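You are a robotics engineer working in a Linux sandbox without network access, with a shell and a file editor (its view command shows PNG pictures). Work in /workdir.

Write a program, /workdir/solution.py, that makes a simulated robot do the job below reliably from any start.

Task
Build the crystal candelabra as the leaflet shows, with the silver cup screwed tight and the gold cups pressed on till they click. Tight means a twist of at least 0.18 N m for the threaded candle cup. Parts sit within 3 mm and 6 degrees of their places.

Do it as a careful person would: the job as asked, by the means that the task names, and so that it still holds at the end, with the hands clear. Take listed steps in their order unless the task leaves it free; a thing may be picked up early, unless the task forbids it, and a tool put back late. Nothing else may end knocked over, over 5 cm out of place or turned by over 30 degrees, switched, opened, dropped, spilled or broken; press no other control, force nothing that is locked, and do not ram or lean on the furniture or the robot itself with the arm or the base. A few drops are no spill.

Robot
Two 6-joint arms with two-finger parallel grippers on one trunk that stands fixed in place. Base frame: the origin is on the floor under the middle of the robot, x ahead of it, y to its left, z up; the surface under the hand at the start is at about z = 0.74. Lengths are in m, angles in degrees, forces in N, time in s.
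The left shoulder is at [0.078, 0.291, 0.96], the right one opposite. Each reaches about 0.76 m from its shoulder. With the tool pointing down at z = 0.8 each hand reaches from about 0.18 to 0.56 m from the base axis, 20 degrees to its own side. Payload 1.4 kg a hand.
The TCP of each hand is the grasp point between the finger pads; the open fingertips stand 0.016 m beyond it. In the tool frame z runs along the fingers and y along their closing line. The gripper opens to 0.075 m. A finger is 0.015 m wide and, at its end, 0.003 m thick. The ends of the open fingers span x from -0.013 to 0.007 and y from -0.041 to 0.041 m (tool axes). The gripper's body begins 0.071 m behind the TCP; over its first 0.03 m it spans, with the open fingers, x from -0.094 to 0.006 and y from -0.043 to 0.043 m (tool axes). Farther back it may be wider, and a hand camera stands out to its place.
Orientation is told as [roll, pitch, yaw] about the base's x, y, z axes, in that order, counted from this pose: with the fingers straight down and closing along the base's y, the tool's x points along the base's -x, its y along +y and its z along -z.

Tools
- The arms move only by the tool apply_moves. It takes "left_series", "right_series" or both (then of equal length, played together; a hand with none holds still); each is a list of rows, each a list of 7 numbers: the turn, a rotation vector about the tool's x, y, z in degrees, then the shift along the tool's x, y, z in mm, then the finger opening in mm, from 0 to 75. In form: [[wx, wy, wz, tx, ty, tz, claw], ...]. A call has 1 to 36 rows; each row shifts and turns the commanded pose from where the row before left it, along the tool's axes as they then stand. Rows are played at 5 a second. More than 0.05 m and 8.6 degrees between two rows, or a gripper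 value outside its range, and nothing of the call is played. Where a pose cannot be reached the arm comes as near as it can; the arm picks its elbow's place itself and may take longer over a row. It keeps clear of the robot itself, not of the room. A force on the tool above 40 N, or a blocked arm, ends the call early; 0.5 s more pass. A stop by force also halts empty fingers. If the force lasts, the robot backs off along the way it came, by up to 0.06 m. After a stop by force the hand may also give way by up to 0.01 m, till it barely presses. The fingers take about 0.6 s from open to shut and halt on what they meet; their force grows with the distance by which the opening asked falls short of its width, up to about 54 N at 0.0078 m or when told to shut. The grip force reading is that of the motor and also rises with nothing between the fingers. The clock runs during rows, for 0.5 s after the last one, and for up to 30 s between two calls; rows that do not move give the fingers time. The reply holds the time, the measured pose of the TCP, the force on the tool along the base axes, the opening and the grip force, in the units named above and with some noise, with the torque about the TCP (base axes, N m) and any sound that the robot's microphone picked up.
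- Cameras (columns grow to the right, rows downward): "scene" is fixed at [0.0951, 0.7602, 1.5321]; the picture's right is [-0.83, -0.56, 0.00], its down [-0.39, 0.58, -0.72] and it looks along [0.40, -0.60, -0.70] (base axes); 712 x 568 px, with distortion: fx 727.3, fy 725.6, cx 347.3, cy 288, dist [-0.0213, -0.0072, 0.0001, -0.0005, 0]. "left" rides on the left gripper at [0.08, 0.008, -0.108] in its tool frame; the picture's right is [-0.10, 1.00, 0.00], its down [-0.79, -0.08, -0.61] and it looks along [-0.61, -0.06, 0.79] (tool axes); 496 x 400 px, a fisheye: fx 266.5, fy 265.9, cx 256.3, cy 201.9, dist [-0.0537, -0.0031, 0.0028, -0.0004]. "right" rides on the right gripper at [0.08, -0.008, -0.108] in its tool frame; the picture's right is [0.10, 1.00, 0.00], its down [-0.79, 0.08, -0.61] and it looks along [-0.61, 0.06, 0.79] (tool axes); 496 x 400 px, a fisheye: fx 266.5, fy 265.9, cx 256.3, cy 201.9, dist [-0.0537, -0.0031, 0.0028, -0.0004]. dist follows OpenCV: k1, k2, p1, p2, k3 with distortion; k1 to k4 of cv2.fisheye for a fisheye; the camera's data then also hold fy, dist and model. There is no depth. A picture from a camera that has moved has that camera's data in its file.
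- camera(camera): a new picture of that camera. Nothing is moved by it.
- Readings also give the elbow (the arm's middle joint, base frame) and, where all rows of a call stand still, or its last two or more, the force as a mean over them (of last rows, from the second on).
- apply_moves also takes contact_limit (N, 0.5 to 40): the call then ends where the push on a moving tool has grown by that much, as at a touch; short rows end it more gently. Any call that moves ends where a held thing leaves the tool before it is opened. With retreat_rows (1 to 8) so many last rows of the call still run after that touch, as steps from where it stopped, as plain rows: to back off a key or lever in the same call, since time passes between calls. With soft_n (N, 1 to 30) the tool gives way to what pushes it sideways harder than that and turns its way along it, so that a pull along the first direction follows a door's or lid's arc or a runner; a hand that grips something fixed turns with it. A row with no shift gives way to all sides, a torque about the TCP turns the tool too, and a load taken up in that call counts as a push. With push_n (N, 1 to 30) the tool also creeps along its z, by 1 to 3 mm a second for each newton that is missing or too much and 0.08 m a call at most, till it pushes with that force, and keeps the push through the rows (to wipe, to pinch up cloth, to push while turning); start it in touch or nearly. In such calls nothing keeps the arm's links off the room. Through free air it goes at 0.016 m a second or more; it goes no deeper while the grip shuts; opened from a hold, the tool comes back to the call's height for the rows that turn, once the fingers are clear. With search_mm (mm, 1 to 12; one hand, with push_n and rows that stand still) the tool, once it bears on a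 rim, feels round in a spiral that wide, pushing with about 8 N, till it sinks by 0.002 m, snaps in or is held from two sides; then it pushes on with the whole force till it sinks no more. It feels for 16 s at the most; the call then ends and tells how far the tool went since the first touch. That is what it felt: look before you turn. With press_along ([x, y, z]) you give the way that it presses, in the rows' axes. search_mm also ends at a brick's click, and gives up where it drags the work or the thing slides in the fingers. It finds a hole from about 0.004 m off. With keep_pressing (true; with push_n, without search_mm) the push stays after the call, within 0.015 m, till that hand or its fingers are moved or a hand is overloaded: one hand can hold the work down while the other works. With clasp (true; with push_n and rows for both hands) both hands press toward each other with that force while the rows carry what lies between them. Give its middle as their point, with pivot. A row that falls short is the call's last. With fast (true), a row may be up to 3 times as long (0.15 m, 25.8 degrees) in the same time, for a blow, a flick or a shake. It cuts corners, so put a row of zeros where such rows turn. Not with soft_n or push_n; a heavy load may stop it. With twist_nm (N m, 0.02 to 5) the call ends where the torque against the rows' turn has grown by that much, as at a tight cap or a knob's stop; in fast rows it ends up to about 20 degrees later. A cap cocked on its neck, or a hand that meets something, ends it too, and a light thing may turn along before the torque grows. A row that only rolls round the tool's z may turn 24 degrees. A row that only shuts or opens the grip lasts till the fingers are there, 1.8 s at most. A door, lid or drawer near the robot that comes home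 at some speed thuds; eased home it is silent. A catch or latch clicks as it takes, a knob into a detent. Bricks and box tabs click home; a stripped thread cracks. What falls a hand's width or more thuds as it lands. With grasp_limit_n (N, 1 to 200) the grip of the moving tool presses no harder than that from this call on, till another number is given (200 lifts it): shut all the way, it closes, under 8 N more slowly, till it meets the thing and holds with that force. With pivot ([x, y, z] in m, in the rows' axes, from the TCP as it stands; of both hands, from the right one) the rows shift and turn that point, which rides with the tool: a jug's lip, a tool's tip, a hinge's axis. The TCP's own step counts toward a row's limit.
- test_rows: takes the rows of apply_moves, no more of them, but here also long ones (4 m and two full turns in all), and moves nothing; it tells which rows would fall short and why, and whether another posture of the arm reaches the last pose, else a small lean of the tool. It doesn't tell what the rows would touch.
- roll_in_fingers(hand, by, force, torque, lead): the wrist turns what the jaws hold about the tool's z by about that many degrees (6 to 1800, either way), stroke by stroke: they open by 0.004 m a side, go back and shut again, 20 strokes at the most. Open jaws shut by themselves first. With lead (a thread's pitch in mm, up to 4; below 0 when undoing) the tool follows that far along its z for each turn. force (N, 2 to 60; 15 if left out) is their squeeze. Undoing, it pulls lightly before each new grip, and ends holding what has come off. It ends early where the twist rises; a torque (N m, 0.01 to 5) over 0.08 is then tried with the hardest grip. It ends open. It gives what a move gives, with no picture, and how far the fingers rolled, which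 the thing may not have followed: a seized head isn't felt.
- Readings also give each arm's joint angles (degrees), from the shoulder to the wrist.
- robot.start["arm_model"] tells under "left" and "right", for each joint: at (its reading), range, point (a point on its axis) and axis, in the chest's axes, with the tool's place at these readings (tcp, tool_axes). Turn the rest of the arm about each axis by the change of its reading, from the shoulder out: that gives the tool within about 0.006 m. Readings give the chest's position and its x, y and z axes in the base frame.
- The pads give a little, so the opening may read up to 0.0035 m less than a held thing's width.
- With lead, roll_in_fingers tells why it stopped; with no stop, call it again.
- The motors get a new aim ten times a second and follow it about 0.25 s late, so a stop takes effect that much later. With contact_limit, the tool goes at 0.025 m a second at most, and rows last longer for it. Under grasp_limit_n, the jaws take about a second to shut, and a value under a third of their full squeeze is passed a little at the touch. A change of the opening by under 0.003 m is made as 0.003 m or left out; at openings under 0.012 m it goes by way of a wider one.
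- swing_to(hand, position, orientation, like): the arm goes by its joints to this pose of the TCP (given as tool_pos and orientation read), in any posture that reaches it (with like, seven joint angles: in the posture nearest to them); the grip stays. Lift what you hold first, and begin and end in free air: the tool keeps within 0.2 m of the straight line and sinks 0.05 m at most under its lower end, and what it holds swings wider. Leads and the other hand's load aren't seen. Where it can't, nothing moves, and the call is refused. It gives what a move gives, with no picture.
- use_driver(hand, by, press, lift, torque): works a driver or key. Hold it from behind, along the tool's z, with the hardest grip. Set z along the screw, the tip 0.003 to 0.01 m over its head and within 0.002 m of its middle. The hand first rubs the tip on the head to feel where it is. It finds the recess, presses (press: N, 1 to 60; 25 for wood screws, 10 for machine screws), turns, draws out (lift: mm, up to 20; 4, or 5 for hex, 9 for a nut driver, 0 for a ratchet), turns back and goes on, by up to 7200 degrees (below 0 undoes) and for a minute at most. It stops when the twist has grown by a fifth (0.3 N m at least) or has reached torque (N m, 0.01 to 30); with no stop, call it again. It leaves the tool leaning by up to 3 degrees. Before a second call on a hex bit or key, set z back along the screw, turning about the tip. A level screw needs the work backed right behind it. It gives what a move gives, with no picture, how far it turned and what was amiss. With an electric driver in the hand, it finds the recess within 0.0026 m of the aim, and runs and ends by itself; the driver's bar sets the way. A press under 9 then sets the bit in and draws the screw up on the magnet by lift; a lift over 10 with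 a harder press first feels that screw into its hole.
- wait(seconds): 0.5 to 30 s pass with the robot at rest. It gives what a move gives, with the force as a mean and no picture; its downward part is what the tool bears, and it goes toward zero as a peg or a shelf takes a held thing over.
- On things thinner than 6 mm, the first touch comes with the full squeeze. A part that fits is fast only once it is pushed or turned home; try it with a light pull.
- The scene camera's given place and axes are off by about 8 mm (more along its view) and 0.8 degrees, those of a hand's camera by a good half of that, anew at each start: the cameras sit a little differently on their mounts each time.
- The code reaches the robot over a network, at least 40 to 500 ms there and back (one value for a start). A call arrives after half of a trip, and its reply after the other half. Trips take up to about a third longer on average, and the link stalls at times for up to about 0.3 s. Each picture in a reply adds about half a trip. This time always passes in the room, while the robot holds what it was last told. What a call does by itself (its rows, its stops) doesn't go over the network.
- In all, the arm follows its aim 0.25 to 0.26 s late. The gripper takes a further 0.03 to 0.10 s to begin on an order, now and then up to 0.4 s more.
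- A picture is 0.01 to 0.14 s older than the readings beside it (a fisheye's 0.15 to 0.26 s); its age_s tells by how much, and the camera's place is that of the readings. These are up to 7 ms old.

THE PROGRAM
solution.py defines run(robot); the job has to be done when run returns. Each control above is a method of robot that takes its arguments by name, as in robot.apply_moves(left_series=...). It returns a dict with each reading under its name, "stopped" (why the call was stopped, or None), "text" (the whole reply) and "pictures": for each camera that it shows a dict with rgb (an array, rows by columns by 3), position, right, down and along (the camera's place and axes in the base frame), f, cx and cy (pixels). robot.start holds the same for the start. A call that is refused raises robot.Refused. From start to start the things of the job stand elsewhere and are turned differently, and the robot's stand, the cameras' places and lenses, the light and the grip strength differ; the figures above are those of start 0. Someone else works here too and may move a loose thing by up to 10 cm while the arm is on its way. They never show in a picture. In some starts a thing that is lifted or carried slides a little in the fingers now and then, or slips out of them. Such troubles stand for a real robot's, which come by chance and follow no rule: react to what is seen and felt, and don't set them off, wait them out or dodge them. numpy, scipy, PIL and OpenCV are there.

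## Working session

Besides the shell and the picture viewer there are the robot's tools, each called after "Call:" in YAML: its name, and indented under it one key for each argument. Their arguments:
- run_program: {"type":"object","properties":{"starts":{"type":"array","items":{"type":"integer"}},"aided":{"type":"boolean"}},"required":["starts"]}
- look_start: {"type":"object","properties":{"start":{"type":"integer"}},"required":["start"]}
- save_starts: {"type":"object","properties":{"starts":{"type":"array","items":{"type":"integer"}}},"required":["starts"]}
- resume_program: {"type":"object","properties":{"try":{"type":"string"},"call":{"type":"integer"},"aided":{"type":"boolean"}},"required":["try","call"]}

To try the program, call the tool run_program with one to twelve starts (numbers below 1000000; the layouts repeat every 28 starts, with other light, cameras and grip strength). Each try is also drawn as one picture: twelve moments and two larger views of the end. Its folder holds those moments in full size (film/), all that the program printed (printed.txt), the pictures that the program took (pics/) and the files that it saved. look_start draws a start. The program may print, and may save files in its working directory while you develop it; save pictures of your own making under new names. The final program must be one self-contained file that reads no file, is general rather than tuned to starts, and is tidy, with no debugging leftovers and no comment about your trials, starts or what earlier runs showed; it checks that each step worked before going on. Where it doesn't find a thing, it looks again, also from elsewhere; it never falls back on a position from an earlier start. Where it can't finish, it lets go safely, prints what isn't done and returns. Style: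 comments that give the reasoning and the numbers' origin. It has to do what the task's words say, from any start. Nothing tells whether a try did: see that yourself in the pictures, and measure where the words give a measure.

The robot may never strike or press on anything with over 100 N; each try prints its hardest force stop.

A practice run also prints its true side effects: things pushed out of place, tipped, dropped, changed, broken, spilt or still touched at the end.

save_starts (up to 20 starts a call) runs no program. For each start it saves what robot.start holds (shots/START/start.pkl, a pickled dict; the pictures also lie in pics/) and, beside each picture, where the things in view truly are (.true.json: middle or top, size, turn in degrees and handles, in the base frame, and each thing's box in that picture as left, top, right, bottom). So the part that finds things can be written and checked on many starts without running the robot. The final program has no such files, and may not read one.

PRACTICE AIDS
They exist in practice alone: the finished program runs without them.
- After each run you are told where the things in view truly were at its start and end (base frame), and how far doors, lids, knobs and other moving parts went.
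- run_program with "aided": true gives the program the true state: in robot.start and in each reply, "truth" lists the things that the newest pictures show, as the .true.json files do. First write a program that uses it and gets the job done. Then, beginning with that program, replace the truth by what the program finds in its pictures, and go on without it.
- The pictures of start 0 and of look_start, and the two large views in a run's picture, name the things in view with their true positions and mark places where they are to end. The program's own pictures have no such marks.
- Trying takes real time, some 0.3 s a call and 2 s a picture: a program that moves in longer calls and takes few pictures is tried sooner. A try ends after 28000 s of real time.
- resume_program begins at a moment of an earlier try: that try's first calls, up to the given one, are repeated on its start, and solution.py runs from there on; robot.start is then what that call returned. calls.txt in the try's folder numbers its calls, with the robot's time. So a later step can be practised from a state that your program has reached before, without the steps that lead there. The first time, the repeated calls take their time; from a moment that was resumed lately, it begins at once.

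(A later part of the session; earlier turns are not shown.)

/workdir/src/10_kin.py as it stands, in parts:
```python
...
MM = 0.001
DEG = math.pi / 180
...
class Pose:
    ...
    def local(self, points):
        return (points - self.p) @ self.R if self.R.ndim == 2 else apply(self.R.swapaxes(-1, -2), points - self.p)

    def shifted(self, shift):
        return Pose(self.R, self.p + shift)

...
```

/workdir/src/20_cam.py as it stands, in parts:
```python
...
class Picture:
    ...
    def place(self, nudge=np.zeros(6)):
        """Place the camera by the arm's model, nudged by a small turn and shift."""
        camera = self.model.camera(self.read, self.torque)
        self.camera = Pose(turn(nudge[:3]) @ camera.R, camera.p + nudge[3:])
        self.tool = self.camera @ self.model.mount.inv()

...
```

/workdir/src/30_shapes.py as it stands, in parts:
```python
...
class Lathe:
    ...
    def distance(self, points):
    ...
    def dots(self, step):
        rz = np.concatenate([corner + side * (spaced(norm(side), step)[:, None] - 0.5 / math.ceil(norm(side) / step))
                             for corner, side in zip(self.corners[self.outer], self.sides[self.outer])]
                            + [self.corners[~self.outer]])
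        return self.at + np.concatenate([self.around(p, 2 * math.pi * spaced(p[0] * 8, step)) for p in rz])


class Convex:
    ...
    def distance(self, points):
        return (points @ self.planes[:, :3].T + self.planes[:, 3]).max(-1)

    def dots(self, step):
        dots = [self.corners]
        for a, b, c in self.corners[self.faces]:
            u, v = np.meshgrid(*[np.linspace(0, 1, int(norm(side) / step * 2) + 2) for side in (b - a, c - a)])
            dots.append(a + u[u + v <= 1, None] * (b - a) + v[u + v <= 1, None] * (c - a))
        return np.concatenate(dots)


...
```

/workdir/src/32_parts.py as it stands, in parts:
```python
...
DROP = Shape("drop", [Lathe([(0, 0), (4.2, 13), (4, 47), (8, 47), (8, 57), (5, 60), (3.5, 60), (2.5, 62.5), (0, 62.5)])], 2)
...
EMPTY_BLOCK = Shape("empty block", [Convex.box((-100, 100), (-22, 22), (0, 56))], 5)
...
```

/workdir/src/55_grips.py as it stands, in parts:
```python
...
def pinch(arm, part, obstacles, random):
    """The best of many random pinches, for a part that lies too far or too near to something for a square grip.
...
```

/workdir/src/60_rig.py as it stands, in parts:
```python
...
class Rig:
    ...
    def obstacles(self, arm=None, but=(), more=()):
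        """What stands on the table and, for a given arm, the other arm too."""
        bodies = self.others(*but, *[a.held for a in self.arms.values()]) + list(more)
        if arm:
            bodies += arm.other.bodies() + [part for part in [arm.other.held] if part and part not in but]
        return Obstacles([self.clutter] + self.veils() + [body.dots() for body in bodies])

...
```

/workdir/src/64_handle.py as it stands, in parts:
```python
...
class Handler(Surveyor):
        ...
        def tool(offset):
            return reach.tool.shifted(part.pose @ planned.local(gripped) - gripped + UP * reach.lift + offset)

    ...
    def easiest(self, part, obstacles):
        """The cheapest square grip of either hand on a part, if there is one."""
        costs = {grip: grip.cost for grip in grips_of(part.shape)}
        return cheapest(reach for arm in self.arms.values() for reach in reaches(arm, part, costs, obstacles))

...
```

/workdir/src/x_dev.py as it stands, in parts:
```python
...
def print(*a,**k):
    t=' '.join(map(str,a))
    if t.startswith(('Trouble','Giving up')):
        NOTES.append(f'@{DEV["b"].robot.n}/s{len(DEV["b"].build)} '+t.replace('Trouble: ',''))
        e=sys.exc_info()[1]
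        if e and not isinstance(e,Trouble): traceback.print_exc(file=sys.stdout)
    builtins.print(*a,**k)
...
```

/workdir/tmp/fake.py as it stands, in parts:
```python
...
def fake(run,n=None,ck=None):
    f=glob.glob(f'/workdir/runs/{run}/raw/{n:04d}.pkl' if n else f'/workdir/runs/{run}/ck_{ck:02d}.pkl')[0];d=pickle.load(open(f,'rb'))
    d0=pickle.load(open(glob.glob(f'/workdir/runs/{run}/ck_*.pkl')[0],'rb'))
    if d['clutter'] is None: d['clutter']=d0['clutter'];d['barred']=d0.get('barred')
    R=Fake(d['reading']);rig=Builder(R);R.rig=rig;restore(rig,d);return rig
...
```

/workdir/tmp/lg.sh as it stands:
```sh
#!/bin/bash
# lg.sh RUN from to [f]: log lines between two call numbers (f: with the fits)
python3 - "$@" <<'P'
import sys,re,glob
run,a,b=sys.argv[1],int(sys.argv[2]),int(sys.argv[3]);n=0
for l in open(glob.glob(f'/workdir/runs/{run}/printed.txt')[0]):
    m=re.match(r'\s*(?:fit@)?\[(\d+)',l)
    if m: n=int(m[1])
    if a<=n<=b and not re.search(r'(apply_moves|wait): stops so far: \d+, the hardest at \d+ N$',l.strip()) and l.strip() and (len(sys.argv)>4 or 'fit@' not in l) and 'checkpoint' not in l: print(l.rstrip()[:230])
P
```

```bash
cd /workdir; cat src/30_shapes.py src/40_fit.py
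```

```text
# ======================================================================================
# Shapes. One description serves to keep clear of a thing (signed distance, surface dots)
# and to find it in a picture (the edges that it shows from a given eye).
# ======================================================================================

def spaced(length, step):
    """Evenly spread shares of a length, about a step apart."""
    count = max(1, int(math.ceil(length / step)))
    return (np.arange(count) + 0.5) / count


class Lathe:
    """A turned solid: its section as (radius, height) corners in mm, anticlockwise."""

    CELL, BORDER = 0.2 * MM, 12 * MM

    def __init__(self, section, at=(0, 0, 0)):
        self.at, self.corners = np.array(at) * MM, np.array(section, float) * MM
        self.sides = np.roll(self.corners, -1, 0) - self.corners
        self.normals = unit(self.sides[:, ::-1] * [1, -1])
        self.outer = 2 * self.corners[:, 0] + self.sides[:, 0] > 0  # the axis itself is no surface
        self.low = np.array([0, self.corners[:, 1].min() - self.BORDER])
        self.high = self.corners.max(0) + self.BORDER
        self.table = None
        self.creases = self.rings()

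    def around(self, rz, angle):
        return flat(angle) * rz[..., :1] + UP * rz[..., 1:]

    def rings(self):
        """Points on the corner circles: place, tangent, the two faces' normals, length."""
        counts = np.where(self.corners[:, 0] > 0, np.clip(self.corners[:, 0] * 3200, 20, 90), 0).astype(int)
        k = np.repeat(np.arange(len(counts)), counts)
        angle = np.concatenate([spaced(n, 1) for n in counts if n]) * 2 * math.pi
        return (self.at + self.around(self.corners[k], angle), flat(angle + math.pi / 2),
                self.around(self.normals[k - 1], angle), self.around(self.normals[k], angle),
                2 * math.pi * self.corners[k, 0] / counts[k])

    def flanks(self, eye):
        """Points on the straight lines along which the cones turn away from the eye."""
        eye = eye - self.at
        with np.errstate(divide="ignore", invalid="ignore"):
            cos = (((self.corners - [0, eye[2]]) * self.normals).sum(1) / (self.normals[:, 0] * norm(eye[:2])))
        sides = np.nonzero(self.outer & (np.abs(cos) < 1))[0]
        shares = [spaced(norm(self.sides[k]), 2 * MM) for k in sides] * 2
        counts = np.array([len(s) for s in shares], int)
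        k = np.repeat(np.r_[sides, sides], counts)
        angle = math.atan2(eye[1], eye[0]) + np.arccos(cos[k]) * np.repeat([1] * len(sides) + [-1] * len(sides), counts)
        rz = self.corners[k] + self.sides[k] * np.concatenate(shares + [[]])[:, None]
        return (self.at + self.around(rz, angle), self.around(unit(self.sides[k]), angle),
                self.around(self.normals[k], angle), norm(self.sides[k]) / np.repeat(counts, counts))

    def distance(self, points):
        if self.table is None:
            rz = np.stack(np.meshgrid(*[np.arange(a, b + self.CELL, self.CELL) for a, b in zip(self.low, self.high)],
                                      indexing="ij"), -1)
            gap, inside = np.full(rz.shape[:2], 1.0), np.zeros(rz.shape[:2], bool)
            for corner, side in zip(self.corners[self.outer], self.sides[self.outer]):
                off = rz - corner
                gap = np.minimum(gap, norm(off - np.clip(off @ side / (side @ side), 0, 1)[..., None] * side))
                if side[1]:
                    share = (off[..., 1] + 1e-8) / side[1]
                    inside ^= (share >= 0) & (share < 1) & (off[..., 0] < share * side[0])
            self.table = np.where(inside, -gap, gap)
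        points = points - self.at
        r, z = np.hypot(points[..., 0], points[..., 1]), points[..., 2]
        near_r, near_z = np.minimum(r, self.high[0]), np.clip(z, self.low[1], self.high[1])
        gap = self.table[(near_r / self.CELL + 0.5).astype(int), ((near_z - self.low[1]) / self.CELL + 0.5).astype(int)]
        return gap + 0.7 * np.hypot(r - near_r, z - near_z)

    def dots(self, step):
        rz = np.concatenate([corner + side * (spaced(norm(side), step)[:, None] - 0.5 / math.ceil(norm(side) / step))
                             for corner, side in zip(self.corners[self.outer], self.sides[self.outer])]
                            + [self.corners[~self.outer]])
        return self.at + np.concatenate([self.around(p, 2 * math.pi * spaced(p[0] * 8, step)) for p in rz])


class Convex:
    """The hull of some corners (mm)."""

    def __init__(self, corners):
        self.corners = np.array(corners, float) * MM
        hull = ConvexHull(self.corners)
        self.faces, self.planes = hull.simplices, np.unique(hull.equations.round(6), axis=0)
        rows = []
        for i, neighbours in enumerate(hull.neighbors):
            for corner, k in enumerate(neighbours):
                one, two = hull.equations[[i, k], :3]
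                if i < k and one @ two < 0.9999:
                    a, b = self.corners[np.delete(self.faces[i], corner)]
                    shares = spaced(norm(b - a), 2.5 * MM)
                    rows += [(a + (b - a) * s, unit(b - a), one, two, norm(b - a) / len(shares)) for s in shares]
        self.creases = [np.array(column) for column in zip(*rows)]

    @staticmethod
    def box(x, y, z):
        return Convex([(a, b, c) for a in x for b in y for c in z])

    def flanks(self, eye):
        return np.zeros((0, 3)), np.zeros((0, 3)), np.zeros((0, 3)), np.zeros(0)

    def distance(self, points):
        return (points @ self.planes[:, :3].T + self.planes[:, 3]).max(-1)

    def dots(self, step):
        dots = [self.corners]
        for a, b, c in self.corners[self.faces]:
            u, v = np.meshgrid(*[np.linspace(0, 1, int(norm(side) / step * 2) + 2) for side in (b - a, c - a)])
            dots.append(a + u[u + v <= 1, None] * (b - a) + v[u + v <= 1, None] * (c - a))
        return np.concatenate(dots)


def thin_out(points, step):
    return points[np.sort(np.unique(np.round(points / step).astype(int), axis=0, return_index=True)[1])]


class Shape:
    """A union of solids."""

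    def __init__(self, name, solids, step=3.0):
        self.name, self.solids = name, solids
        dots = np.concatenate([solid.dots(step * MM) for solid in solids])
        self.hull = dots[ConvexHull(dots).vertices]
        self.corners = thin_out(self.hull, 10 * MM)
        self.dots = thin_out(np.r_[self.hull, dots], 0.8 * step * MM)
        self.middle = (dots.min(0) + dots.max(0)) / 2
        self.radius = norm(dots - self.middle).max()
        self.creases = [np.concatenate(column) for column in zip(*[solid.creases for solid in solids])]

    def distance(self, points):
        return np.minimum.reduce([solid.distance(points) for solid in self.solids])

    def edges(self, eye):
        """Outlines and sharp creases that face the eye: points, tangents, outward normals, weights."""
        points, tangents, one, two, length = self.creases
        front = ((eye - points) * one).sum(1) > 0, ((eye - points) * two).sum(1) > 0
        outline = front[0] != front[1]
        keep = outline | (front[0] & front[1] & ((one * two).sum(1) < 0.75))
        found = [(points[keep], tangents[keep], unit(one + two)[keep], (length * np.where(outline, 1, 0.6))[keep])]
        return [np.concatenate(column) for column in zip(*found, *[solid.flanks(eye) for solid in self.solids])]


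class Body:
    """A shape at a pose."""

    def __init__(self, shape, pose):
        self.shape, self.pose = shape, pose

    @property
    def middle(self):
        return self.pose @ self.shape.middle

    def dots(self):
        return self.pose @ self.shape.dots

    def distance(self, points):
        return self.shape.distance(self.pose.local(points))


def hidden(points, eye, bodies):
    """Which points a body or the table hides from the eye (by marching along each line of sight)."""
    way, far = unit(eye - points), norm(eye - points)
    blocked = points[:, 2] < TABLE - 2 * MM
    for body in bodies:
        along = ((body.middle - points) * way).sum(1)
        half = np.sqrt(np.maximum(body.shape.radius**2 - norm(body.middle - points) ** 2 + along**2, 0))
        gone, end = np.maximum(along - half, 0), np.minimum(along + half, far - 15 * MM)
        live = np.nonzero(~blocked & (gone < end))[0]
        start, heading = body.pose.local(points), way @ body.pose.R
        while len(live):
            gap = body.shape.distance(start[live] + heading[live] * gone[live, None])
            blocked[live[gap < 0]] = True
            gone[live] += np.maximum(gap, 1 * MM + 0.02 * gone[live])
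            live = live[(gap >= 0) & (gone[live] < end[live])]
    return blocked


# ======================================================================================
# Fitting shapes to the edges in pictures
# ======================================================================================

def sample(image, pixels, mode=cv2.INTER_LINEAR):
    """The image's values at any array of pixels; zero outside."""
    spots = np.ascontiguousarray(pixels, np.float32).reshape(-1, 2)
    padded = np.zeros((-(-len(spots) // 1024) * 1024 + 1024, 2), np.float32)
    padded[:len(spots)] = spots
    values = cv2.remap(image, padded.reshape(-1, 1024, 2), None, mode)
    return values.reshape((-1,) + image.shape[2:])[:len(spots)].reshape(pixels.shape[:-1] + image.shape[2:])


class EdgeMap:
    """A picture's colour gradients, and from them how strongly an edge of each direction shows."""

    # Brightness and two colour differences. Those count more, since shadows leave them alone.
    CHANNELS = np.array([[0.33, 0.34, 0.33], [0.8, -0.8, 0], [0.4, 0.4, -0.8]], np.float32)

    def __init__(self, rgb):
        image = cv2.GaussianBlur(rgb.astype(np.float32) @ self.CHANNELS.T, (0, 0), 0.6)
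        self.dx, self.dy = (cv2.Scharr(image, cv2.CV_32F, *d) / 32 for d in ((1, 0), (0, 1)))
        xx, yy, xy = ((a * b).sum(2) for a, b in ((self.dx, self.dx), (self.dy, self.dy), (self.dx, self.dy)))
        self.grain = math.sqrt(np.percentile((xx + yy)[100:300, 100:400], 30)) + 0.2
        usual = cv2.GaussianBlur(xx + yy, (0, 0), 1.5) + (2.5 * self.grain) ** 2
        # Doubled-angle form: against a curve's doubled normal it gives about 1 on an edge along the
        # curve, -1 on one across it, and nothing on average in clutter.
        field = np.stack([xx - yy, 2 * xy], -1) / usual[..., None]
        self.fields = {0: field / np.maximum(norm(field), 1)[..., None]}

    def agreement(self, pixels, normals, blur=0):
        if blur not in self.fields:
            self.fields[blur] = cv2.GaussianBlur(self.fields[0], (0, 0), blur) * math.hypot(1, blur)
        field, x, y = sample(self.fields[blur], pixels), normals[..., 0], normals[..., 1]
        return field[..., 0] * (x * x - y * y) + field[..., 1] * 2 * x * y

    def peaks(self, pixels, normals, reach):
        """Edges met along each normal: their offsets (pixels) and their strengths (0 to 1, 0 for none)."""
        steps = np.arange(-reach - 0.5, reach + 0.6, 0.5)
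        spots = pixels[:, None] + normals[:, None] * steps[:, None]
        dx, dy = sample(self.dx, spots, cv2.INTER_CUBIC), sample(self.dy, spots, cv2.INTER_CUBIC)
        x, y = normals[:, 0, None, None], normals[:, 1, None, None]
        across, along = norm(dx * x + dy * y), norm(dy * x - dx * y)
        before, here, after = across[:, :-2], across[:, 1:-1], across[:, 2:]
        offset = steps[1:-1] + 0.25 * (after - before) / np.maximum(2 * here - before - after, 1e-6)
        clear = np.maximum(here**2 - 3 * along[:, 1:-1] ** 2, 0)
        strength = clear / (here**2 + (3 * self.grain) ** 2) * np.sqrt(here / (across.max(1)[:, None] + 1e-6))
        peak = (here > before) & (here >= after)
        return np.where(peak, offset, 0), strength * peak


def freedom(shift, tilt=0.0, spin=0.0, axes=np.eye(3)):
    """How far a pose may be off (one sigma), as columns of turn and shift, in the given axes."""
    sizes = np.r_[tilt, tilt, spin, np.broadcast_to(shift, 3)]
    return (np.kron(np.eye(2), axes) * sizes)[:, sizes > 0]


class Guess:
    """Bodies that move as one, their freedom about a pivot, and how far from it their edges count."""

    def __init__(self, bodies, free, pivot=None, within=np.inf):
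        self.bodies, self.free, self.within = bodies, free, within
        self.pivot = bodies[0].middle if pivot is None else pivot
        self.start, self.state = [body.pose for body in bodies], np.zeros(free.shape[1])
        self.score = self.seen = 0.0

    def set(self, state):
        self.state, move = state, self.free @ state
        for body, pose in zip(self.bodies, self.start):
            body.pose = pose.turned(turn(move[:3]), self.pivot).shifted(move[3:])

    @property
    def centre(self):
        return self.pivot + self.free[3:] @ self.state

    def edges(self, picture, others):
        edges = visible_edges(self.bodies, picture, others)
        return [column[norm(edges[0] - self.centre) < self.within] for column in edges]


def visible_edges(bodies, picture, others):
    """Edge points of the bodies that the picture shows: places, tangents and weights (pixels of edge)."""
    eye, found = picture.camera.p, []
    for body in bodies:
        points, tangents, normals, weights = body.shape.edges(body.pose.local(eye))
        found.append((body.pose @ points, tangents @ body.pose.R.T, normals @ body.pose.R.T, weights))
    points, tangents, normals, weights = [np.concatenate(column) for column in zip(*found)]
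    keep = np.nonzero(sample(picture.free, picture.project(points), cv2.INTER_NEAREST))[0]
    keep = keep[~hidden(points[keep] + 0.4 * MM * normals[keep], eye, list(bodies) + others + picture.others)]
    points, tangents = points[keep], tangents[keep]
    shown = norm(np.cross(tangents, unit(points - eye))) * picture.focal[0] / norm(points - eye)
    return points, tangents, weights[keep] * shown


def edge_normals(picture, points, tangents):
    pixels = picture.project(points)
    return pixels, unit(picture.project(points + 1e-4 * tangents) - pixels)[..., ::-1] * [1, -1]


def search(guess, pictures, others, count=600, blur=1.0):
    """Move the guess to where it agrees best with the pictures (turning it by a few degrees at most).

    Tries `count` states over its freedom, then more round the best of them; returns the best merit.
    """
    random, centre, views = np.random.default_rng(0), guess.centre, [guess.edges(p, others) for p in pictures]

    def merits(states, blur):
        moves = (states - guess.state) @ guess.free.T
        R, total = turn(moves[:, :3]).transpose(0, 2, 1), -2 * (states**2).sum(1)
        for picture, (points, tangents, weights) in zip(pictures, views):
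            every = len(points) // 100 + 1
            pixels, normals = edge_normals(picture, centre + moves[:, None, 3:] + (points[::every] - centre) @ R, tangents[::every] @ R)
            total += picture.edges.agreement(pixels, normals, blur) @ weights[::every] * every
        return total

    size = len(guess.state)
    states = np.r_[[guess.state], random.normal(0, 1.1, (count, size))]
    best = states[np.argsort(-merits(states, blur))[:8]]
    states = (best + random.normal(0, min(0.4, 1.5 * count ** (-1 / size)), (count // 16, 8, size))).reshape(-1, size)
    states = np.r_[best, states]
    total = merits(states, min(blur, 1.0))
    guess.set(states[np.argmax(total)])
    return total.max()


def fit(guesses, pictures, others=(), reach=4.0, play=1.0):
    """Draw the guesses onto the pictures' edges, from up to `reach` pixels away.

    Each camera may be off a little too, alike for all guesses, so their places relative to each
    other come out better than their own. Sets each guess's score (0 to 1) and pixels of edge seen.
    """
    ends = np.cumsum([0] + [len(g.state) for g in guesses] + [6] * len(pictures))
    blocks = [slice(a, b) for a, b in zip(ends, ends[1:])]
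    loose, nudges = np.r_[[0.1 * DEG] * 3, [0.3 * MM] * 3] * play, np.zeros((len(pictures), 6))
    tolerances = np.r_[np.geomspace(reach / 2, 0.6, 5), 0.6]
    for round_, tolerance in enumerate(tolerances):
        if round_ % 3 == 0:
            rest = [list(others) + [b for h in guesses if h is not g for b in h.bodies] for g in guesses]
            edges = [[g.edges(p, r) for p in pictures] for g, r in zip(guesses, rest)]
            frames = [g.bodies[0].pose.inv() for g in guesses]
        now = np.concatenate([g.state for g in guesses] + [nudges.ravel()])
        H, b = np.eye(len(now)), -now
        for guess, block, frame, views in zip(guesses, blocks, frames, edges):
            moved, guess.score, guess.seen = guess.bodies[0].pose @ frame, 0.0, 1e-6
            for picture, own, nudge, (points, tangents, weights) in zip(pictures, blocks[len(guesses):], nudges * loose, views):
                if not len(points):
                    continue
                eye = picture.camera.p
                points, tangents = moved @ points, tangents @ moved.R.T
                shown = points + nudge[3:] + np.cross(nudge[:3], points - eye)
                pixels, normals = edge_normals(picture, shown, tangents)
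                offsets, strengths = picture.edges.peaks(pixels, normals, max(2.0, round(2.5 * tolerance)))
                pull = strengths * np.exp(-0.5 * (offsets / tolerance) ** 2)
                miss, sure = (pull * offsets).sum(1) / (pull.sum(1) + 1e-9), pull.max(1)
                slope = ((picture.project(shown[:, None] + 1e-5 * np.eye(3)) - pixels[:, None]) * normals[:, None]).sum(2) / 1e-5
                J = np.zeros((len(points), len(now)))
                J[:, block] = np.c_[np.cross(points - guess.centre, slope), slope] @ guess.free
                J[:, own] = np.c_[np.cross(points - eye, slope), slope] * loose
                # An edge's errors hang together over some 8 pixels of its length.
                weighted = J.T * (weights * sure / 8 / tolerance**2)
                H, b = H + weighted @ J, b + weighted @ miss
                guess.score, guess.seen = guess.score + weights @ sure, guess.seen + weights.sum()
            guess.score /= guess.seen
        spread = np.linalg.inv(H)
        now = now + 1.3 * spread @ b
        for guess, block in zip(guesses, blocks):
            guess.set(now[block])
            guess.spread = guess.free @ spread[block, block] @ guess.free.T
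        nudges = now[ends[len(guesses)]:].reshape(-1, 6)
    return nudges * loose
```

```bash
cd /workdir; cat src/45_calib.py src/47_chart.py
```

```text
def find_features(picture):
    """SIFT points off the gripper, as rays in the camera's axes and unit descriptors."""
    grey = cv2.cvtColor(picture.rgb, cv2.COLOR_RGB2GRAY)
    mask = cv2.erode(picture.free.astype(np.uint8), np.ones((9, 9), np.uint8))
    points, looks = cv2.SIFT_create(contrastThreshold=0.02).detectAndCompute(grey, mask)
    if len(points) < 2:
        return np.zeros((0, 3)), np.zeros((0, 128), np.float32)
    # Large blobs shift with the viewpoint. OpenCV's SIFT reads a quarter pixel too far.
    small = np.array([p.size < 6 for p in points])
    rays = picture.local_rays(np.array([p.pt for p in points]) - 0.25)
    return rays[small], np.sqrt(looks / looks.sum(1, keepdims=True))[small]


def match_features(a, b):
    """Index pairs that choose each other clearly and agree on one relative camera pose."""
    (rays_a, looks_a), (rays_b, looks_b) = a, b
    none = np.zeros((0, 2), int)
    if min(len(rays_a), len(rays_b)) < 15:
        return none
    alike = looks_a @ looks_b.T
    best = alike.argmax(1)
    second, first = (1 - np.partition(alike, -2, axis=1)[:, -2:]).T
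    i = np.nonzero((alike.argmax(0)[best] == np.arange(len(best))) & (first < 0.64 * second))[0]
    if len(i) < 15:
        return none
    u, v = rays_a[i], rays_b[best[i]]
    _, good = cv2.findEssentialMat(u[:, :2] / u[:, 2:], v[:, :2] / v[:, 2:], np.eye(3), cv2.RANSAC, 0.999, 0.004)
    return none if good is None or good.sum() < 15 else np.c_[i, best[i]][good[:, 0] > 0]


class Calibration:
    """Bundle adjustment of the arms' errors on whatever points the pictures share."""

    # What the model leaves unexplained in a single picture (play in the joints).
    PLAY = np.r_[[0.07 * DEG] * 3, [0.15 * MM] * 3]

    def __init__(self, models):
        self.models, self.pictures, self.features, self.matches = models, [], [], []

    def add(self, picture):
        features = find_features(picture)
        self.matches += [(len(self.features), k, match_features(features, known))
                         for k, known in enumerate(self.features)]
        self.pictures.append(picture)
        self.features.append(features)

    def tracks(self):
        """Chains of matched points, one per picture at most, as (picture, track, ray) arrays."""
        chain = {}
        for i, k, pairs in sorted(self.matches, key=lambda m: -len(m[2])):
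            for a, b in pairs.tolist():
                one, two = chain.setdefault((i, a), {i: a}), chain.setdefault((k, b), {k: b})
                if one is not two and not one.keys() & two.keys():
                    one.update(two)
                    chain.update({seen: one for seen in two.items()})
        chains = [c for c in {id(c): c for c in chain.values()}.values() if len(c) >= 3]
        seen = [(i, n, self.features[i][0][a]) for n, c in enumerate(chains) for i, a in c.items()]
        if len(chains) < 100:
            raise Trouble("the pictures share too few points to calibrate the arms")
        return [np.array(column) for column in zip(*seen)]

    def solve(self, rough=20.0):
        """Fit the errors; `rough` is how many pixels the present model may be off."""
        shot, track, local = self.tracks()
        count, points, each = len(self.pictures), track.max() + 1, len(ArmModel.USUAL)
        focal = self.pictures[0].focal[0]
        nudges, weight, far = np.zeros((count, 6)), np.ones(len(shot)), np.ones(len(shot))
        prior = np.r_[ArmModel.SCATTER, ArmModel.SCATTER, np.tile(self.PLAY, count)] ** -2.0

        def total(index, size, values):
            out = np.zeros((size,) + values.shape[1:])
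            np.add.at(out, index, values)
            return out

        # The tolerance shrinks step by step, so that wrong matches drop out as the model improves.
        for tolerance in np.r_[np.geomspace(rough, 0.7, 14), [0.7] * 4]:
            eye = np.array([p.camera.p for p in self.pictures])[shot]
            ray = np.einsum("nij,nj->ni", np.array([p.camera.R for p in self.pictures])[shot], local)
            for _ in range(2):
                across = (np.eye(3) - ray[:, :, None] * ray[:, None]) * (weight / far**2)[:, None, None]
                place = np.linalg.solve(total(track, points, across) + 1e-9 * np.eye(3),
                                        total(track, points, across @ eye[..., None]))[..., 0]
                far = np.maximum(norm(place[track] - eye), 0.1)
            to = unit(place[track] - eye)
            miss = (to - ray) * focal
            weight = (1 + (norm(miss) / tolerance) ** 2) ** -2.0 * (far > 0.1) + 1e-6
            by_point = (np.eye(3) - to[:, :, None] * to[:, None]) * (focal / far)[:, None, None]
            J = np.concatenate([skew(ray) * focal, -by_point, by_point], 2)
            weighted = J.transpose(0, 2, 1) * (weight * 2 / tolerance**2)[:, None, None]
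            H, g = weighted @ J, (weighted @ miss[..., None])[..., 0]
            # Eliminate the points (Schur complement), which leaves six unknowns a picture.
            cross = np.zeros((count, 6, points, 3))
            cross[shot, :, track] = H[:, :6, 6:]
            inner = np.linalg.inv(total(track, points, H[:, 6:, 6:]) + 0.01 * np.eye(3))
            through = (cross.reshape(-1, points, 3).transpose(1, 0, 2) @ inner).transpose(1, 0, 2).reshape(6 * count, -1)
            S = -through @ cross.reshape(6 * count, -1).T
            b = total(shot, count, g[:, :6]).ravel() - through @ total(track, points, g[:, 6:]).ravel()
            T = np.c_[np.zeros((6 * count, 2 * each)), np.eye(6 * count)]
            for i, (picture, own) in enumerate(zip(self.pictures, total(shot, count, H[:, :6, :6]))):
                rows, first = slice(6 * i, 6 * i + 6), each * HANDS.index(picture.hand)
                S[rows, rows] += own
                T[rows, first:first + each] = picture.model.camera_slopes(picture.read, picture.torque)
            now = np.concatenate([self.models[h].errors - ArmModel.USUAL for h in HANDS] + [nudges.ravel()])
            step = -np.linalg.solve(T.T @ S @ T + np.diag(prior), T.T @ b + prior * now)
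            for k, hand in enumerate(HANDS):
                self.models[hand].set(self.models[hand].errors + step[each * k:each * (k + 1)])
            nudges += step[2 * each:].reshape(-1, 6)
            for picture, nudge in zip(self.pictures, nudges):
                picture.place(nudge)
        self.nudges = nudges
        self.support = np.bincount(shot, norm(miss) < 1, count)
        self.points = place[np.bincount(track, norm(miss) < 0.7, points) >= 4]
        return float(np.median(norm(miss)))



# ======================================================================================
# Finding things on the table
# ======================================================================================

MAT_EDGE = 0.27  # the grey mat begins somewhat nearer than this; before it the table is bare wood
OBLONG = (CROSS_ARM, EMPTY_BLOCK, CANDLE_BLOCK)
# The colours of things, the main one first, as `tints` gives them (red over green, green over blue).
GOLD, DULL_GOLD, WOOD, GREY = (0.25, 0.72), (0.18, 0.5), (0.31, 0.4), (0, 0)
COLOURS = {FOOT: [GOLD], CROSS_ARM: [GOLD, DULL_GOLD], RING: [DULL_GOLD, GOLD], GOLD_CUP: [DULL_GOLD, GOLD],
           EMPTY_BLOCK: [WOOD], CANDLE_BLOCK: [WOOD], DISH: [GREY], LARGE_BALL: [GREY], SILVER_CUP: [(0.12, 0.03)],
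           SMALL_BALL: [(0.44, -0.12)], DROP: [(0.28, -0.44), (0.12, -0.2), GOLD, DULL_GOLD], CANDLE: [(0.3, -0.05)]}


def grid(*axes):
    return np.stack(np.meshgrid(*axes, indexing="ij"), -1)


def disc(radius):
    return cv2.getStructuringElement(cv2.MORPH_ELLIPSE, (2 * radius + 1, 2 * radius + 1))


def tints(picture):
    """Per pixel: brightness, red over green, green over blue (logarithms) and edge strength, less those of the mat."""
    mix = np.array([[1 / 3, 1 / 3, 1 / 3], [1, -1, 0], [0, 1, -1]], np.float32)
    logs = np.log(cv2.GaussianBlur(picture.rgb.astype(np.float32), (0, 0), 0.7) + 8) @ mix.T
    slope = np.sqrt(sum((cv2.Scharr(logs, cv2.CV_32F, *d) ** 2).sum(2) for d in ((1, 0), (0, 1)))) / 32
    values = np.dstack([logs, cv2.GaussianBlur(slope, (0, 0), 1.5)])
    # Most of what lies in the arms' reach is bare mat.
    pixels = picture.project(grid(np.arange(0.25, 0.65, 0.01), np.arange(-0.55, 0.55, 0.01), [TABLE]))
    shown = sample(picture.free, pixels, cv2.INTER_NEAREST) > 0
    return values - np.median(sample(values, pixels[shown]) if shown.sum() > 50 else values[picture.free > 0], 0)


def oddness(values):
    """How little such tints look like the mat or a shadow on it: from 1 on, something is there."""
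    return np.maximum.reduce([values[..., 3] / 0.035, norm(values[..., 1:3]) / 0.07, values[..., 0] / 0.35])


def resting(shape, tilt, yaw):
    """The pose in which a shape rests on the table with its middle over the origin."""
    R = about(2, yaw) @ about(1, tilt)
    return Pose(R, np.r_[-(R @ shape.middle)[:2], TABLE - (shape.hull @ R[2]).min()])


class Chart:
    """The table from above, as most of the pictures that look past the known bodies agree on it.

    Each cell holds the tints there and the slant of the lines of sight (x and y per height).
    `barred` marks cells that an earlier chart has shown to lie under some wide thing.
    """

    CELL, LEVEL = 2 * MM, TABLE + 8 * MM
    CELLS = grid(np.arange(0.14, 0.86, CELL), np.arange(-0.76, 0.76, CELL), [LEVEL])[:, :, 0]

    def __init__(self, pictures, known, barred=False):
        self.pictures, self.barred = pictures, barred
        layers = np.full((len(pictures),) + self.CELLS.shape[:2] + (6,), np.nan, np.float16)
        for layer, picture in zip(layers, pictures):
            way = picture.camera.p - self.CELLS
            steep = norm(way[..., :2]) < 1.4 * way[..., 2]
            pixels = picture.project(self.CELLS[steep])
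            shown = sample(picture.blank(picture.free.copy(), known + picture.others), pixels, cv2.INTER_NEAREST)
            values = np.c_[sample(tints(picture), pixels), way[steep][:, :2] / way[steep][:, 2:]]
            layer[steep] = np.where(shown[:, None], values, np.nan)
        layers.sort(0)
        middle = np.maximum(np.isfinite(layers[..., 0]).sum(0) - 1, 0) // 2
        self.values = np.nan_to_num(np.take_along_axis(layers, middle[None, :, :, None], 0)[0].astype(np.float32))

    def footprint(self, body):
        """The cells under a body that stands over the origin, on a square round it."""
        half = int(body.shape.radius / self.CELL) + 7
        mask = np.zeros((2 * half + 1, 2 * half + 1), np.uint8)
        for solid in body.shape.solids:
            dots = (body.pose @ solid.creases[0])[:, 1::-1] / self.CELL + half
            cv2.fillConvexPoly(mask, cv2.convexHull((dots * 4).astype(np.int32)), 1, shift=2)
        return mask

    def erase(self, body, margin=12 * MM):
        near = norm(self.CELLS - body.middle) < body.shape.radius + margin
        near[near] = body.distance(self.CELLS[near]) < margin
        self.values[near, :4] = 0

    def wide(self):
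        """The cells under things much wider than any small part, such as the leaflet; the bare wood in front is none."""
        odd = (oddness(self.values) > 0.6) & (self.CELLS[..., 0] > MAT_EDGE)
        return self.barred | (cv2.dilate(cv2.erode(odd.astype(np.uint8), disc(19)), disc(21)) > 0)

    def seeds(self, shape, tilt, count):
        """The likeliest places of a shape that rests with this tilt: how likely, and the poses worth trying there."""
        odd = np.clip(oddness(self.values), 0, 1)
        alike = np.exp(-0.5 * (norm(self.values[:, :, None, 1:3] - COLOURS[shape]) / 0.13) ** 2) * odd[..., None]
        # Its main colour has to be near, and it is no piece of something much wider than itself.
        evidence = np.minimum(alike.max(2), cv2.dilate(alike[..., 0], disc(11)))
        if shape not in OBLONG and shape is not FOOT:
            evidence *= ~self.wide()
        yaws = np.arange(0, 180, 5) if shape in OBLONG else np.arange(0, 360, 20) if tilt % 180 else [0]
        bodies, maps = [Body(shape, resting(shape, tilt * DEG, yaw * DEG)) for yaw in yaws], []
        for inside in map(self.footprint, bodies):
            beside = cv2.dilate(inside, disc(6)) - cv2.dilate(inside, disc(3))
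            maps.append(cv2.filter2D(evidence, -1, inside / inside.sum() - 0.8 * beside / beside.sum()))
        maps, seeds = np.array(maps), []
        # What stands higher than the chart's level shows too far from the cameras.
        places = self.CELLS[..., :2] + self.values[..., 4:] * (min(bodies[0].middle[2], TABLE + 30 * MM) - self.LEVEL)
        in_reach = (np.hypot(places[..., 0] - 0.06, np.abs(places[..., 1]) - 0.3) < 0.79) & (places[..., 0] > 0.17)
        best = maps.max(0) * in_reach
        while len(seeds) < count and best.max() > 0.12:
            apart = norm(self.CELLS - self.CELLS[np.unravel_index(best.argmax(), best.shape)])
            near, at = maps[:, apart < 9 * MM], places[apart < 9 * MM]
            good = np.nonzero(near.max(1) >= (1 if shape in OBLONG else 0.75) * near.max())[0]
            seeds.append((best.max(), [bodies[k].pose.shifted(np.r_[at[near[k].argmax()], 0]) for k in good]))
            best[apart < max(28 * MM, 0.6 * shape.radius)] = 0
        return seeds

    def clutter(self):
        """Surface dots of whatever else stands on the mat, as high as no two pictures show the mat behind it."""
        odd = cv2.morphologyEx((oddness(self.values) > 1).astype(np.uint8), cv2.MORPH_OPEN, disc(3))
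        odd = ndimage.binary_fill_holes(odd & (self.CELLS[..., 0] > MAT_EDGE))[::4, ::4]
        heights = np.arange(2, 320, 8) * MM
        points = (self.CELLS[::4, ::4] * [1, 1, 0])[:, :, None] + UP * (TABLE + heights[:, None])
        through = np.zeros((odd.sum(), len(heights)))
        for picture in self.pictures:
            bare = picture.blank(picture.free & (oddness(tints(picture)) < 0.6), picture.others)
            below = points[odd][..., 2] < picture.camera.p[2] - 0.03
            through += below * sample(cv2.erode(bare, disc(1)), picture.project(points[odd]), cv2.INTER_NEAREST)
        solid = np.zeros(points.shape[:3], bool)
        solid[odd] = np.logical_and.accumulate(through < 2, 1)
        return points[solid & ~ndimage.binary_erosion(solid, border_value=1)]


def best_views(body, pictures, others, count):
    """The pictures that show most of a body."""
    dots = body.dots()[::max(1, len(body.shape.dots) // 24)]
    worth = []
    for picture in pictures:
        shown = dots[sample(picture.free, picture.project(dots), cv2.INTER_NEAREST) > 0]
        if len(shown):
            shown = shown[~hidden(shown + UP * 8 * MM, picture.camera.p, others + picture.others)]
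        worth.append(len(shown) / norm(picture.camera.p - body.middle) ** 2)
    return [pictures[k] for k in np.argsort(worth)[::-1][:count] if worth[k] > 0]


def on_table(bodies, shift, spin, rise=0.0):
    """A guess for a body that, with all that it bears, may have been shifted and turned on the table."""
    upright = bodies[0].shape not in OBLONG and abs(bodies[0].pose.axis[2]) > 0.99
    return Guess(bodies, freedom([shift, shift, rise], 0, 0 if upright else spin))


def try_poses(shape, poses, pictures, others, rise=0.0):
    """Fit a shape from the most promising of these poses; returns the best guess, with its score."""
    views = best_views(Body(shape, poses[0]), pictures, others, 8)
    shift, spin = (9 * MM, 3 * DEG) if shape in OBLONG else (5 * MM, 7 * DEG)
    guesses = [on_table([Body(shape, pose)], shift, spin, max(rise - 1.5 * MM, 0)) for pose in poses]
    if len(guesses) > 5:
        guesses = sorted(guesses, key=lambda guess: -search(guess, views[:5], others, 400, 1.5))[:5]
    for k, rough in enumerate(guesses):
        search(rough, views, others, 600, 1.5)
        guesses[k] = on_table(rough.bodies, 2 * MM, spin / 2, rise)
        search(guesses[k], views, others, 600)
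        fit([guesses[k]], views, others)
    return max(guesses, key=lambda guess: guess.score)
```

```bash
cd /workdir; tmp/lg.sh 047_start26 415 500 | grep -E "TAKE|closed|regain"; cat tmp/fake.py; for r in 046_start19 046_start22 047_start26 045_start12; do grep "checkpoint 08" runs/$r/printed.txt; done
```

```text
[418] TAKE drop at [0.61 0.32] left cost 3.1 pitch None z30 spot [ 3.52 12.56] lean 23 lift 6.6
[434] closed False 0.0 lag [-1.32  1.99 -0.82]
[447] regain drop [0.59 0.31 0.75] [-0.32  0.94  0.1 ] 0.39
[447] TAKE drop at [0.59 0.31] left cost 5.1 pitch None z27 spot [ 3.83 12.82] lean 17 lift 6.3
[460] closed False 0.0 lag [0. 0. 0.]
[473] regain drop [0.59 0.31 0.75] [-0.32  0.94  0.1 ] 0.39
[482] regain drop [0.59 0.3  0.75] [-0.98  0.18  0.1 ] 0.35
[482] TAKE drop at [0.59 0.3 ] left cost 3.7 pitch -66 z27 spot [ 3. 13.] lean 18 lift 0.0
[491] closed True 7.6 lag [ 0.83 -0.62 -1.25]
from lib import *
import lib
class Fake:
    """tracks perfectly; no pictures"""
    class Refused(Exception): pass
    def __init__(s,reading): s.start=dict(reading);s.n=0;s.rig=None;s.rows=0
    def apply_moves(s,**kw):
        r=dict(s.rig.reading);s.n+=1
        for h in HANDS:
            if rows:=kw.get(h+'_series'):
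                a=s.rig.arms[h];P=a.aim;s.rows+=len(rows)
                for row in rows: P=P@Pose(turn(np.array(row[:3])*DEG),np.array(row[3:6])*MM)
                q=inverse(a.model.stated,P)
                if np.isnan(q).any(): print('NAN command');continue
                P=forward(a.model.stated,q+load_torque(a.model.base,q,a.load)/STIFFNESS)
                r[h+'_tool_pos']=P.p;r[h+'_orientation']=Rotation.from_matrix(P.R@np.diag([-1.,1,-1])).as_euler('xyz',degrees=True)
                r[h+'_finger_gap']=rows[-1][6]*MM if rows[-1][6] else (a.width if a.held else getattr(s,'next_gap',0))
        r.update(stopped=None,text='');return r
    def wait(s,**kw): return s.rig.reading
def fake(run,n=None,ck=None):
    f=glob.glob(f'/workdir/runs/{run}/raw/{n:04d}.pkl' if n else f'/workdir/runs/{run}/ck_{ck:02d}.pkl')[0];d=pickle.load(open(f,'rb'))
    d0=pickle.load(open(glob.glob(f'/workdir/runs/{run}/ck_*.pkl')[0],'rb'))
    if d['clutter'] is None: d['clutter']=d0['clutter'];d['barred']=d0.get('barred')
    R=Fake(d['reading']);rig=Builder(R);R.rig=rig;restore(rig,d);return rig
NAMES_=['finger','finger','palm','camera','upper','fore','wrist','cargo']
def why(arm,q,obs=None):
    rig=arm.rig;bodies=arm.bodies(q)+([Body(arm.held.shape,forward(arm.model.base,q)@arm.in_hand)] if arm.held else [])
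    out=[]
    things=[(str(p),p.dots()) for p in rig.parts if p is not arm.held]+[('o.'+n,b.dots()) for n,b in zip(NAMES_,arm.other.bodies())]+[('clutter',rig.clutter)]
    for n,b in zip(NAMES_,bodies):
        out+=[(round(float(b.distance(d).min())/MM,1),n,t) for t,d in things]+[(round(float(height(b))/MM,1),n,'table')]
        if n not in('upper','fore'): out.append((round(float(off_trunk(b))/MM,1),n,'trunk'))
    return sorted(out)[:3],'slack',round(float(arm.model.slack(q))/DEG,1)
== checkpoint 08 at call 439 t=667.5
== checkpoint 08 at call 504 t=724.9
== checkpoint 08 at call 418 t=619.3
== checkpoint 08 at call 459 t=785.2
```

```bash
cd /workdir/tmp; export OMP_NUM_THREADS=1 OPENBLAS_NUM_THREADS=1; cat > t12.py <<'P'
from fake import *
def show(r,part):
    if not r: return None
    R=r.tool.R
    return f"cost {r.cost:.1f} own {r.grip.cost:.1f} z{r.grip.place[2]/MM:.0f} spot {r.grip.spot[::2]/MM} lean {np.arccos(-R[2,2])/DEG:.0f} slope {np.arcsin(abs(R[2,1]))/DEG:.0f} skew {np.arcsin(abs(R[:,1]@part.pose.axis))/DEG:.0f} open {r.opening/MM:.0f} lift {r.lift/MM:.1f}"
if __name__=='__main__':
  for run in ['046_start19','046_start22','047_start26','045_start12']:
    rig=fake(run,ck=8);d,=[p for p in rig.parts if p.shape is DROP and not p.built];b,=[p for p in rig.parts if p.shape is EMPTY_BLOCK]
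    print(run,'drop',d.middle,d.pose.axis,'block',b.pose.p,b.pose.R[:,0],'gap',b.distance(d.dots()).min()/MM,'local',b.pose.local(d.middle)/MM)
    arm=rig.arms['left'];P=b.pose
    for sh in (0,20,40):
        n=P.R[:,1]*np.sign(P.R[0,1]);b.pose=P.shifted(-n*sh*MM);obs=rig.obstacles()
        t=time.time()
        for k in range(2): print('  ',sh,show(pinch(arm,d,obs,rig.random),d),round(time.time()-t,1))
        e=rig.easiest(d,obs);print('   square',show(e,d))
P
python3 t12.py
```

```text
046_start19 drop [0.53 0.16 0.75] [ 0.23 -0.97  0.1 ] block [0.49 0.21 0.74] [0.05 1.   0.  ] gap 7.97445968746939 local [-47.65 -39.1    6.42]
   0 cost 4.6 own 3.9 z35 spot [ 4.17 13.12] lean 32 slope 28 skew 58 open 64 lift 14.2 31.6
   0 cost 4.6 own 4.0 z36 spot [ 4.04 13.36] lean 28 slope 24 skew 60 open 68 lift 12.6 65.0
   square None
   20 cost 1.9 own 1.2 z52 spot [ 0.56 10.55] lean 11 slope 4 skew 21 open 38 lift 0.0 4.6
   20 cost 1.8 own 1.0 z31 spot [ 1.76 12.09] lean 15 slope 10 skew 17 open 31 lift 2.5 9.5
   square None
   40 cost 1.1 own 0.6 z26 spot [ 0.47 10.63] lean 0 slope 0 skew 12 open 29 lift 0.6 0.6
   40 cost 1.0 own 0.8 z30 spot [ 1.92 11.89] lean 17 slope 3 skew 0 open 26 lift 1.2 3.2
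   square cost 0.9 own 0.6 z52 spot [ 3.  11.5] lean 30 slope 0 skew 0 open 31 lift 0.0
046_start22 drop [0.66 0.3  0.75] [ 0.02 -1.    0.1 ] block [0.59 0.27 0.74] [-0.  1.  0.] gap 44.77312067060015 local [ 29.06 -74.48   6.42]
   0 cost 3.8 own 3.6 z32 spot [ 3.98 12.95] lean 43 slope 16 skew 62 open 68 lift 9.2 5.4
   0 cost 3.7 own 3.6 z31 spot [ 3.96 13.03] lean 42 slope 16 skew 65 open 75 lift 9.8 10.4
   square None
   20 cost 1.9 own 1.4 z34 spot [ 3.36 12.59] lean 22 slope 20 skew 7 open 28 lift 4.0 0.4
   20 cost 2.0 own 1.3 z32 spot [-0.45 12.29] lean 20 slope 20 skew 4 open 27 lift 3.8 1.6
   square None
   40 cost 1.7 own 1.5 z52 spot [ 2.11 11.22] lean 50 slope 4 skew 27 open 43 lift 1.4 0.4
   40 cost 1.9 own 1.2 z35 spot [ 0.9  11.94] lean 20 slope 20 skew 5 open 28 lift 4.1 2.6
   square None
047_start26 drop [0.61 0.32 0.75] [-0.28  0.95  0.1 ] block [0.55 0.27 0.74] [-0.  1.  0.] gap 17.148393650952524 local [ 42.65 -54.07   6.42]
   0 cost 3.2 own 3.1 z31 spot [ 1.79 12.53] lean 21 slope 8 skew 64 open 75 lift 5.2 3.0
   0 cost 3.0 own 2.9 z36 spot [ 2.91 12.31] lean 24 slope 13 skew 61 open 72 lift 8.0 5.5
   square None
   20 cost 1.5 own 0.7 z32 spot [ 2.13 11.39] lean 9 slope 7 skew 7 open 27 lift 1.8 2.4
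   20 cost 1.6 own 0.9 z30 spot [ 2.76 11.76] lean 12 slope 7 skew 2 open 23 lift 1.6 5.7
   square cost 3.2 own 1.2 z27 spot [ 3. 13.] lean 31 slope 0 skew 0 open 23 lift 0.0
   40 cost 1.1 own 0.7 z31 spot [ 0.16 11.29] lean 10 slope 10 skew 5 open 28 lift 2.4 0.4
   40 cost 1.1 own 0.8 z32 spot [ 1.2  11.53] lean 11 slope 11 skew 2 open 26 lift 2.2 0.8
   square cost 1.6 own 0.3 z52 spot [1.  9.5] lean 25 slope 0 skew 0 open 31 lift 0.0
045_start12 drop [0.72 0.41 0.75] [-0.04 -0.99  0.1 ] block [0.58 0.37 0.74] [-0.  1.  0.] gap 108.55127769328385 local [  30.73 -139.54    6.42]
   0 cost 3.2 own 2.0 z38 spot [ 3.49 12.52] lean 30 slope 30 skew 11 open 29 lift 6.1 2.4
   0 cost 2.4 own 1.9 z36 spot [ 4.01 12.89] lean 50 slope 20 skew 24 open 34 lift 5.0 2.7
   square None
   20 cost 3.2 own 2.2 z36 spot [ 0.46 12.8 ] lean 32 slope 32 skew 7 open 28 lift 6.0 1.4
   20 cost 2.9 own 2.4 z29 spot [ 4.35 13.34] lean 51 slope 18 skew 27 open 30 lift 4.2 2.1
   square None
   40 cost 2.6 own 2.2 z36 spot [ 3.96 13.06] lean 50 slope 19 skew 31 open 36 lift 5.3 0.3
   40 cost 2.6 own 2.0 z35 spot [ 3.85 12.79] lean 50 slope 14 skew 37 open 40 lift 4.6 1.0
   square None
```

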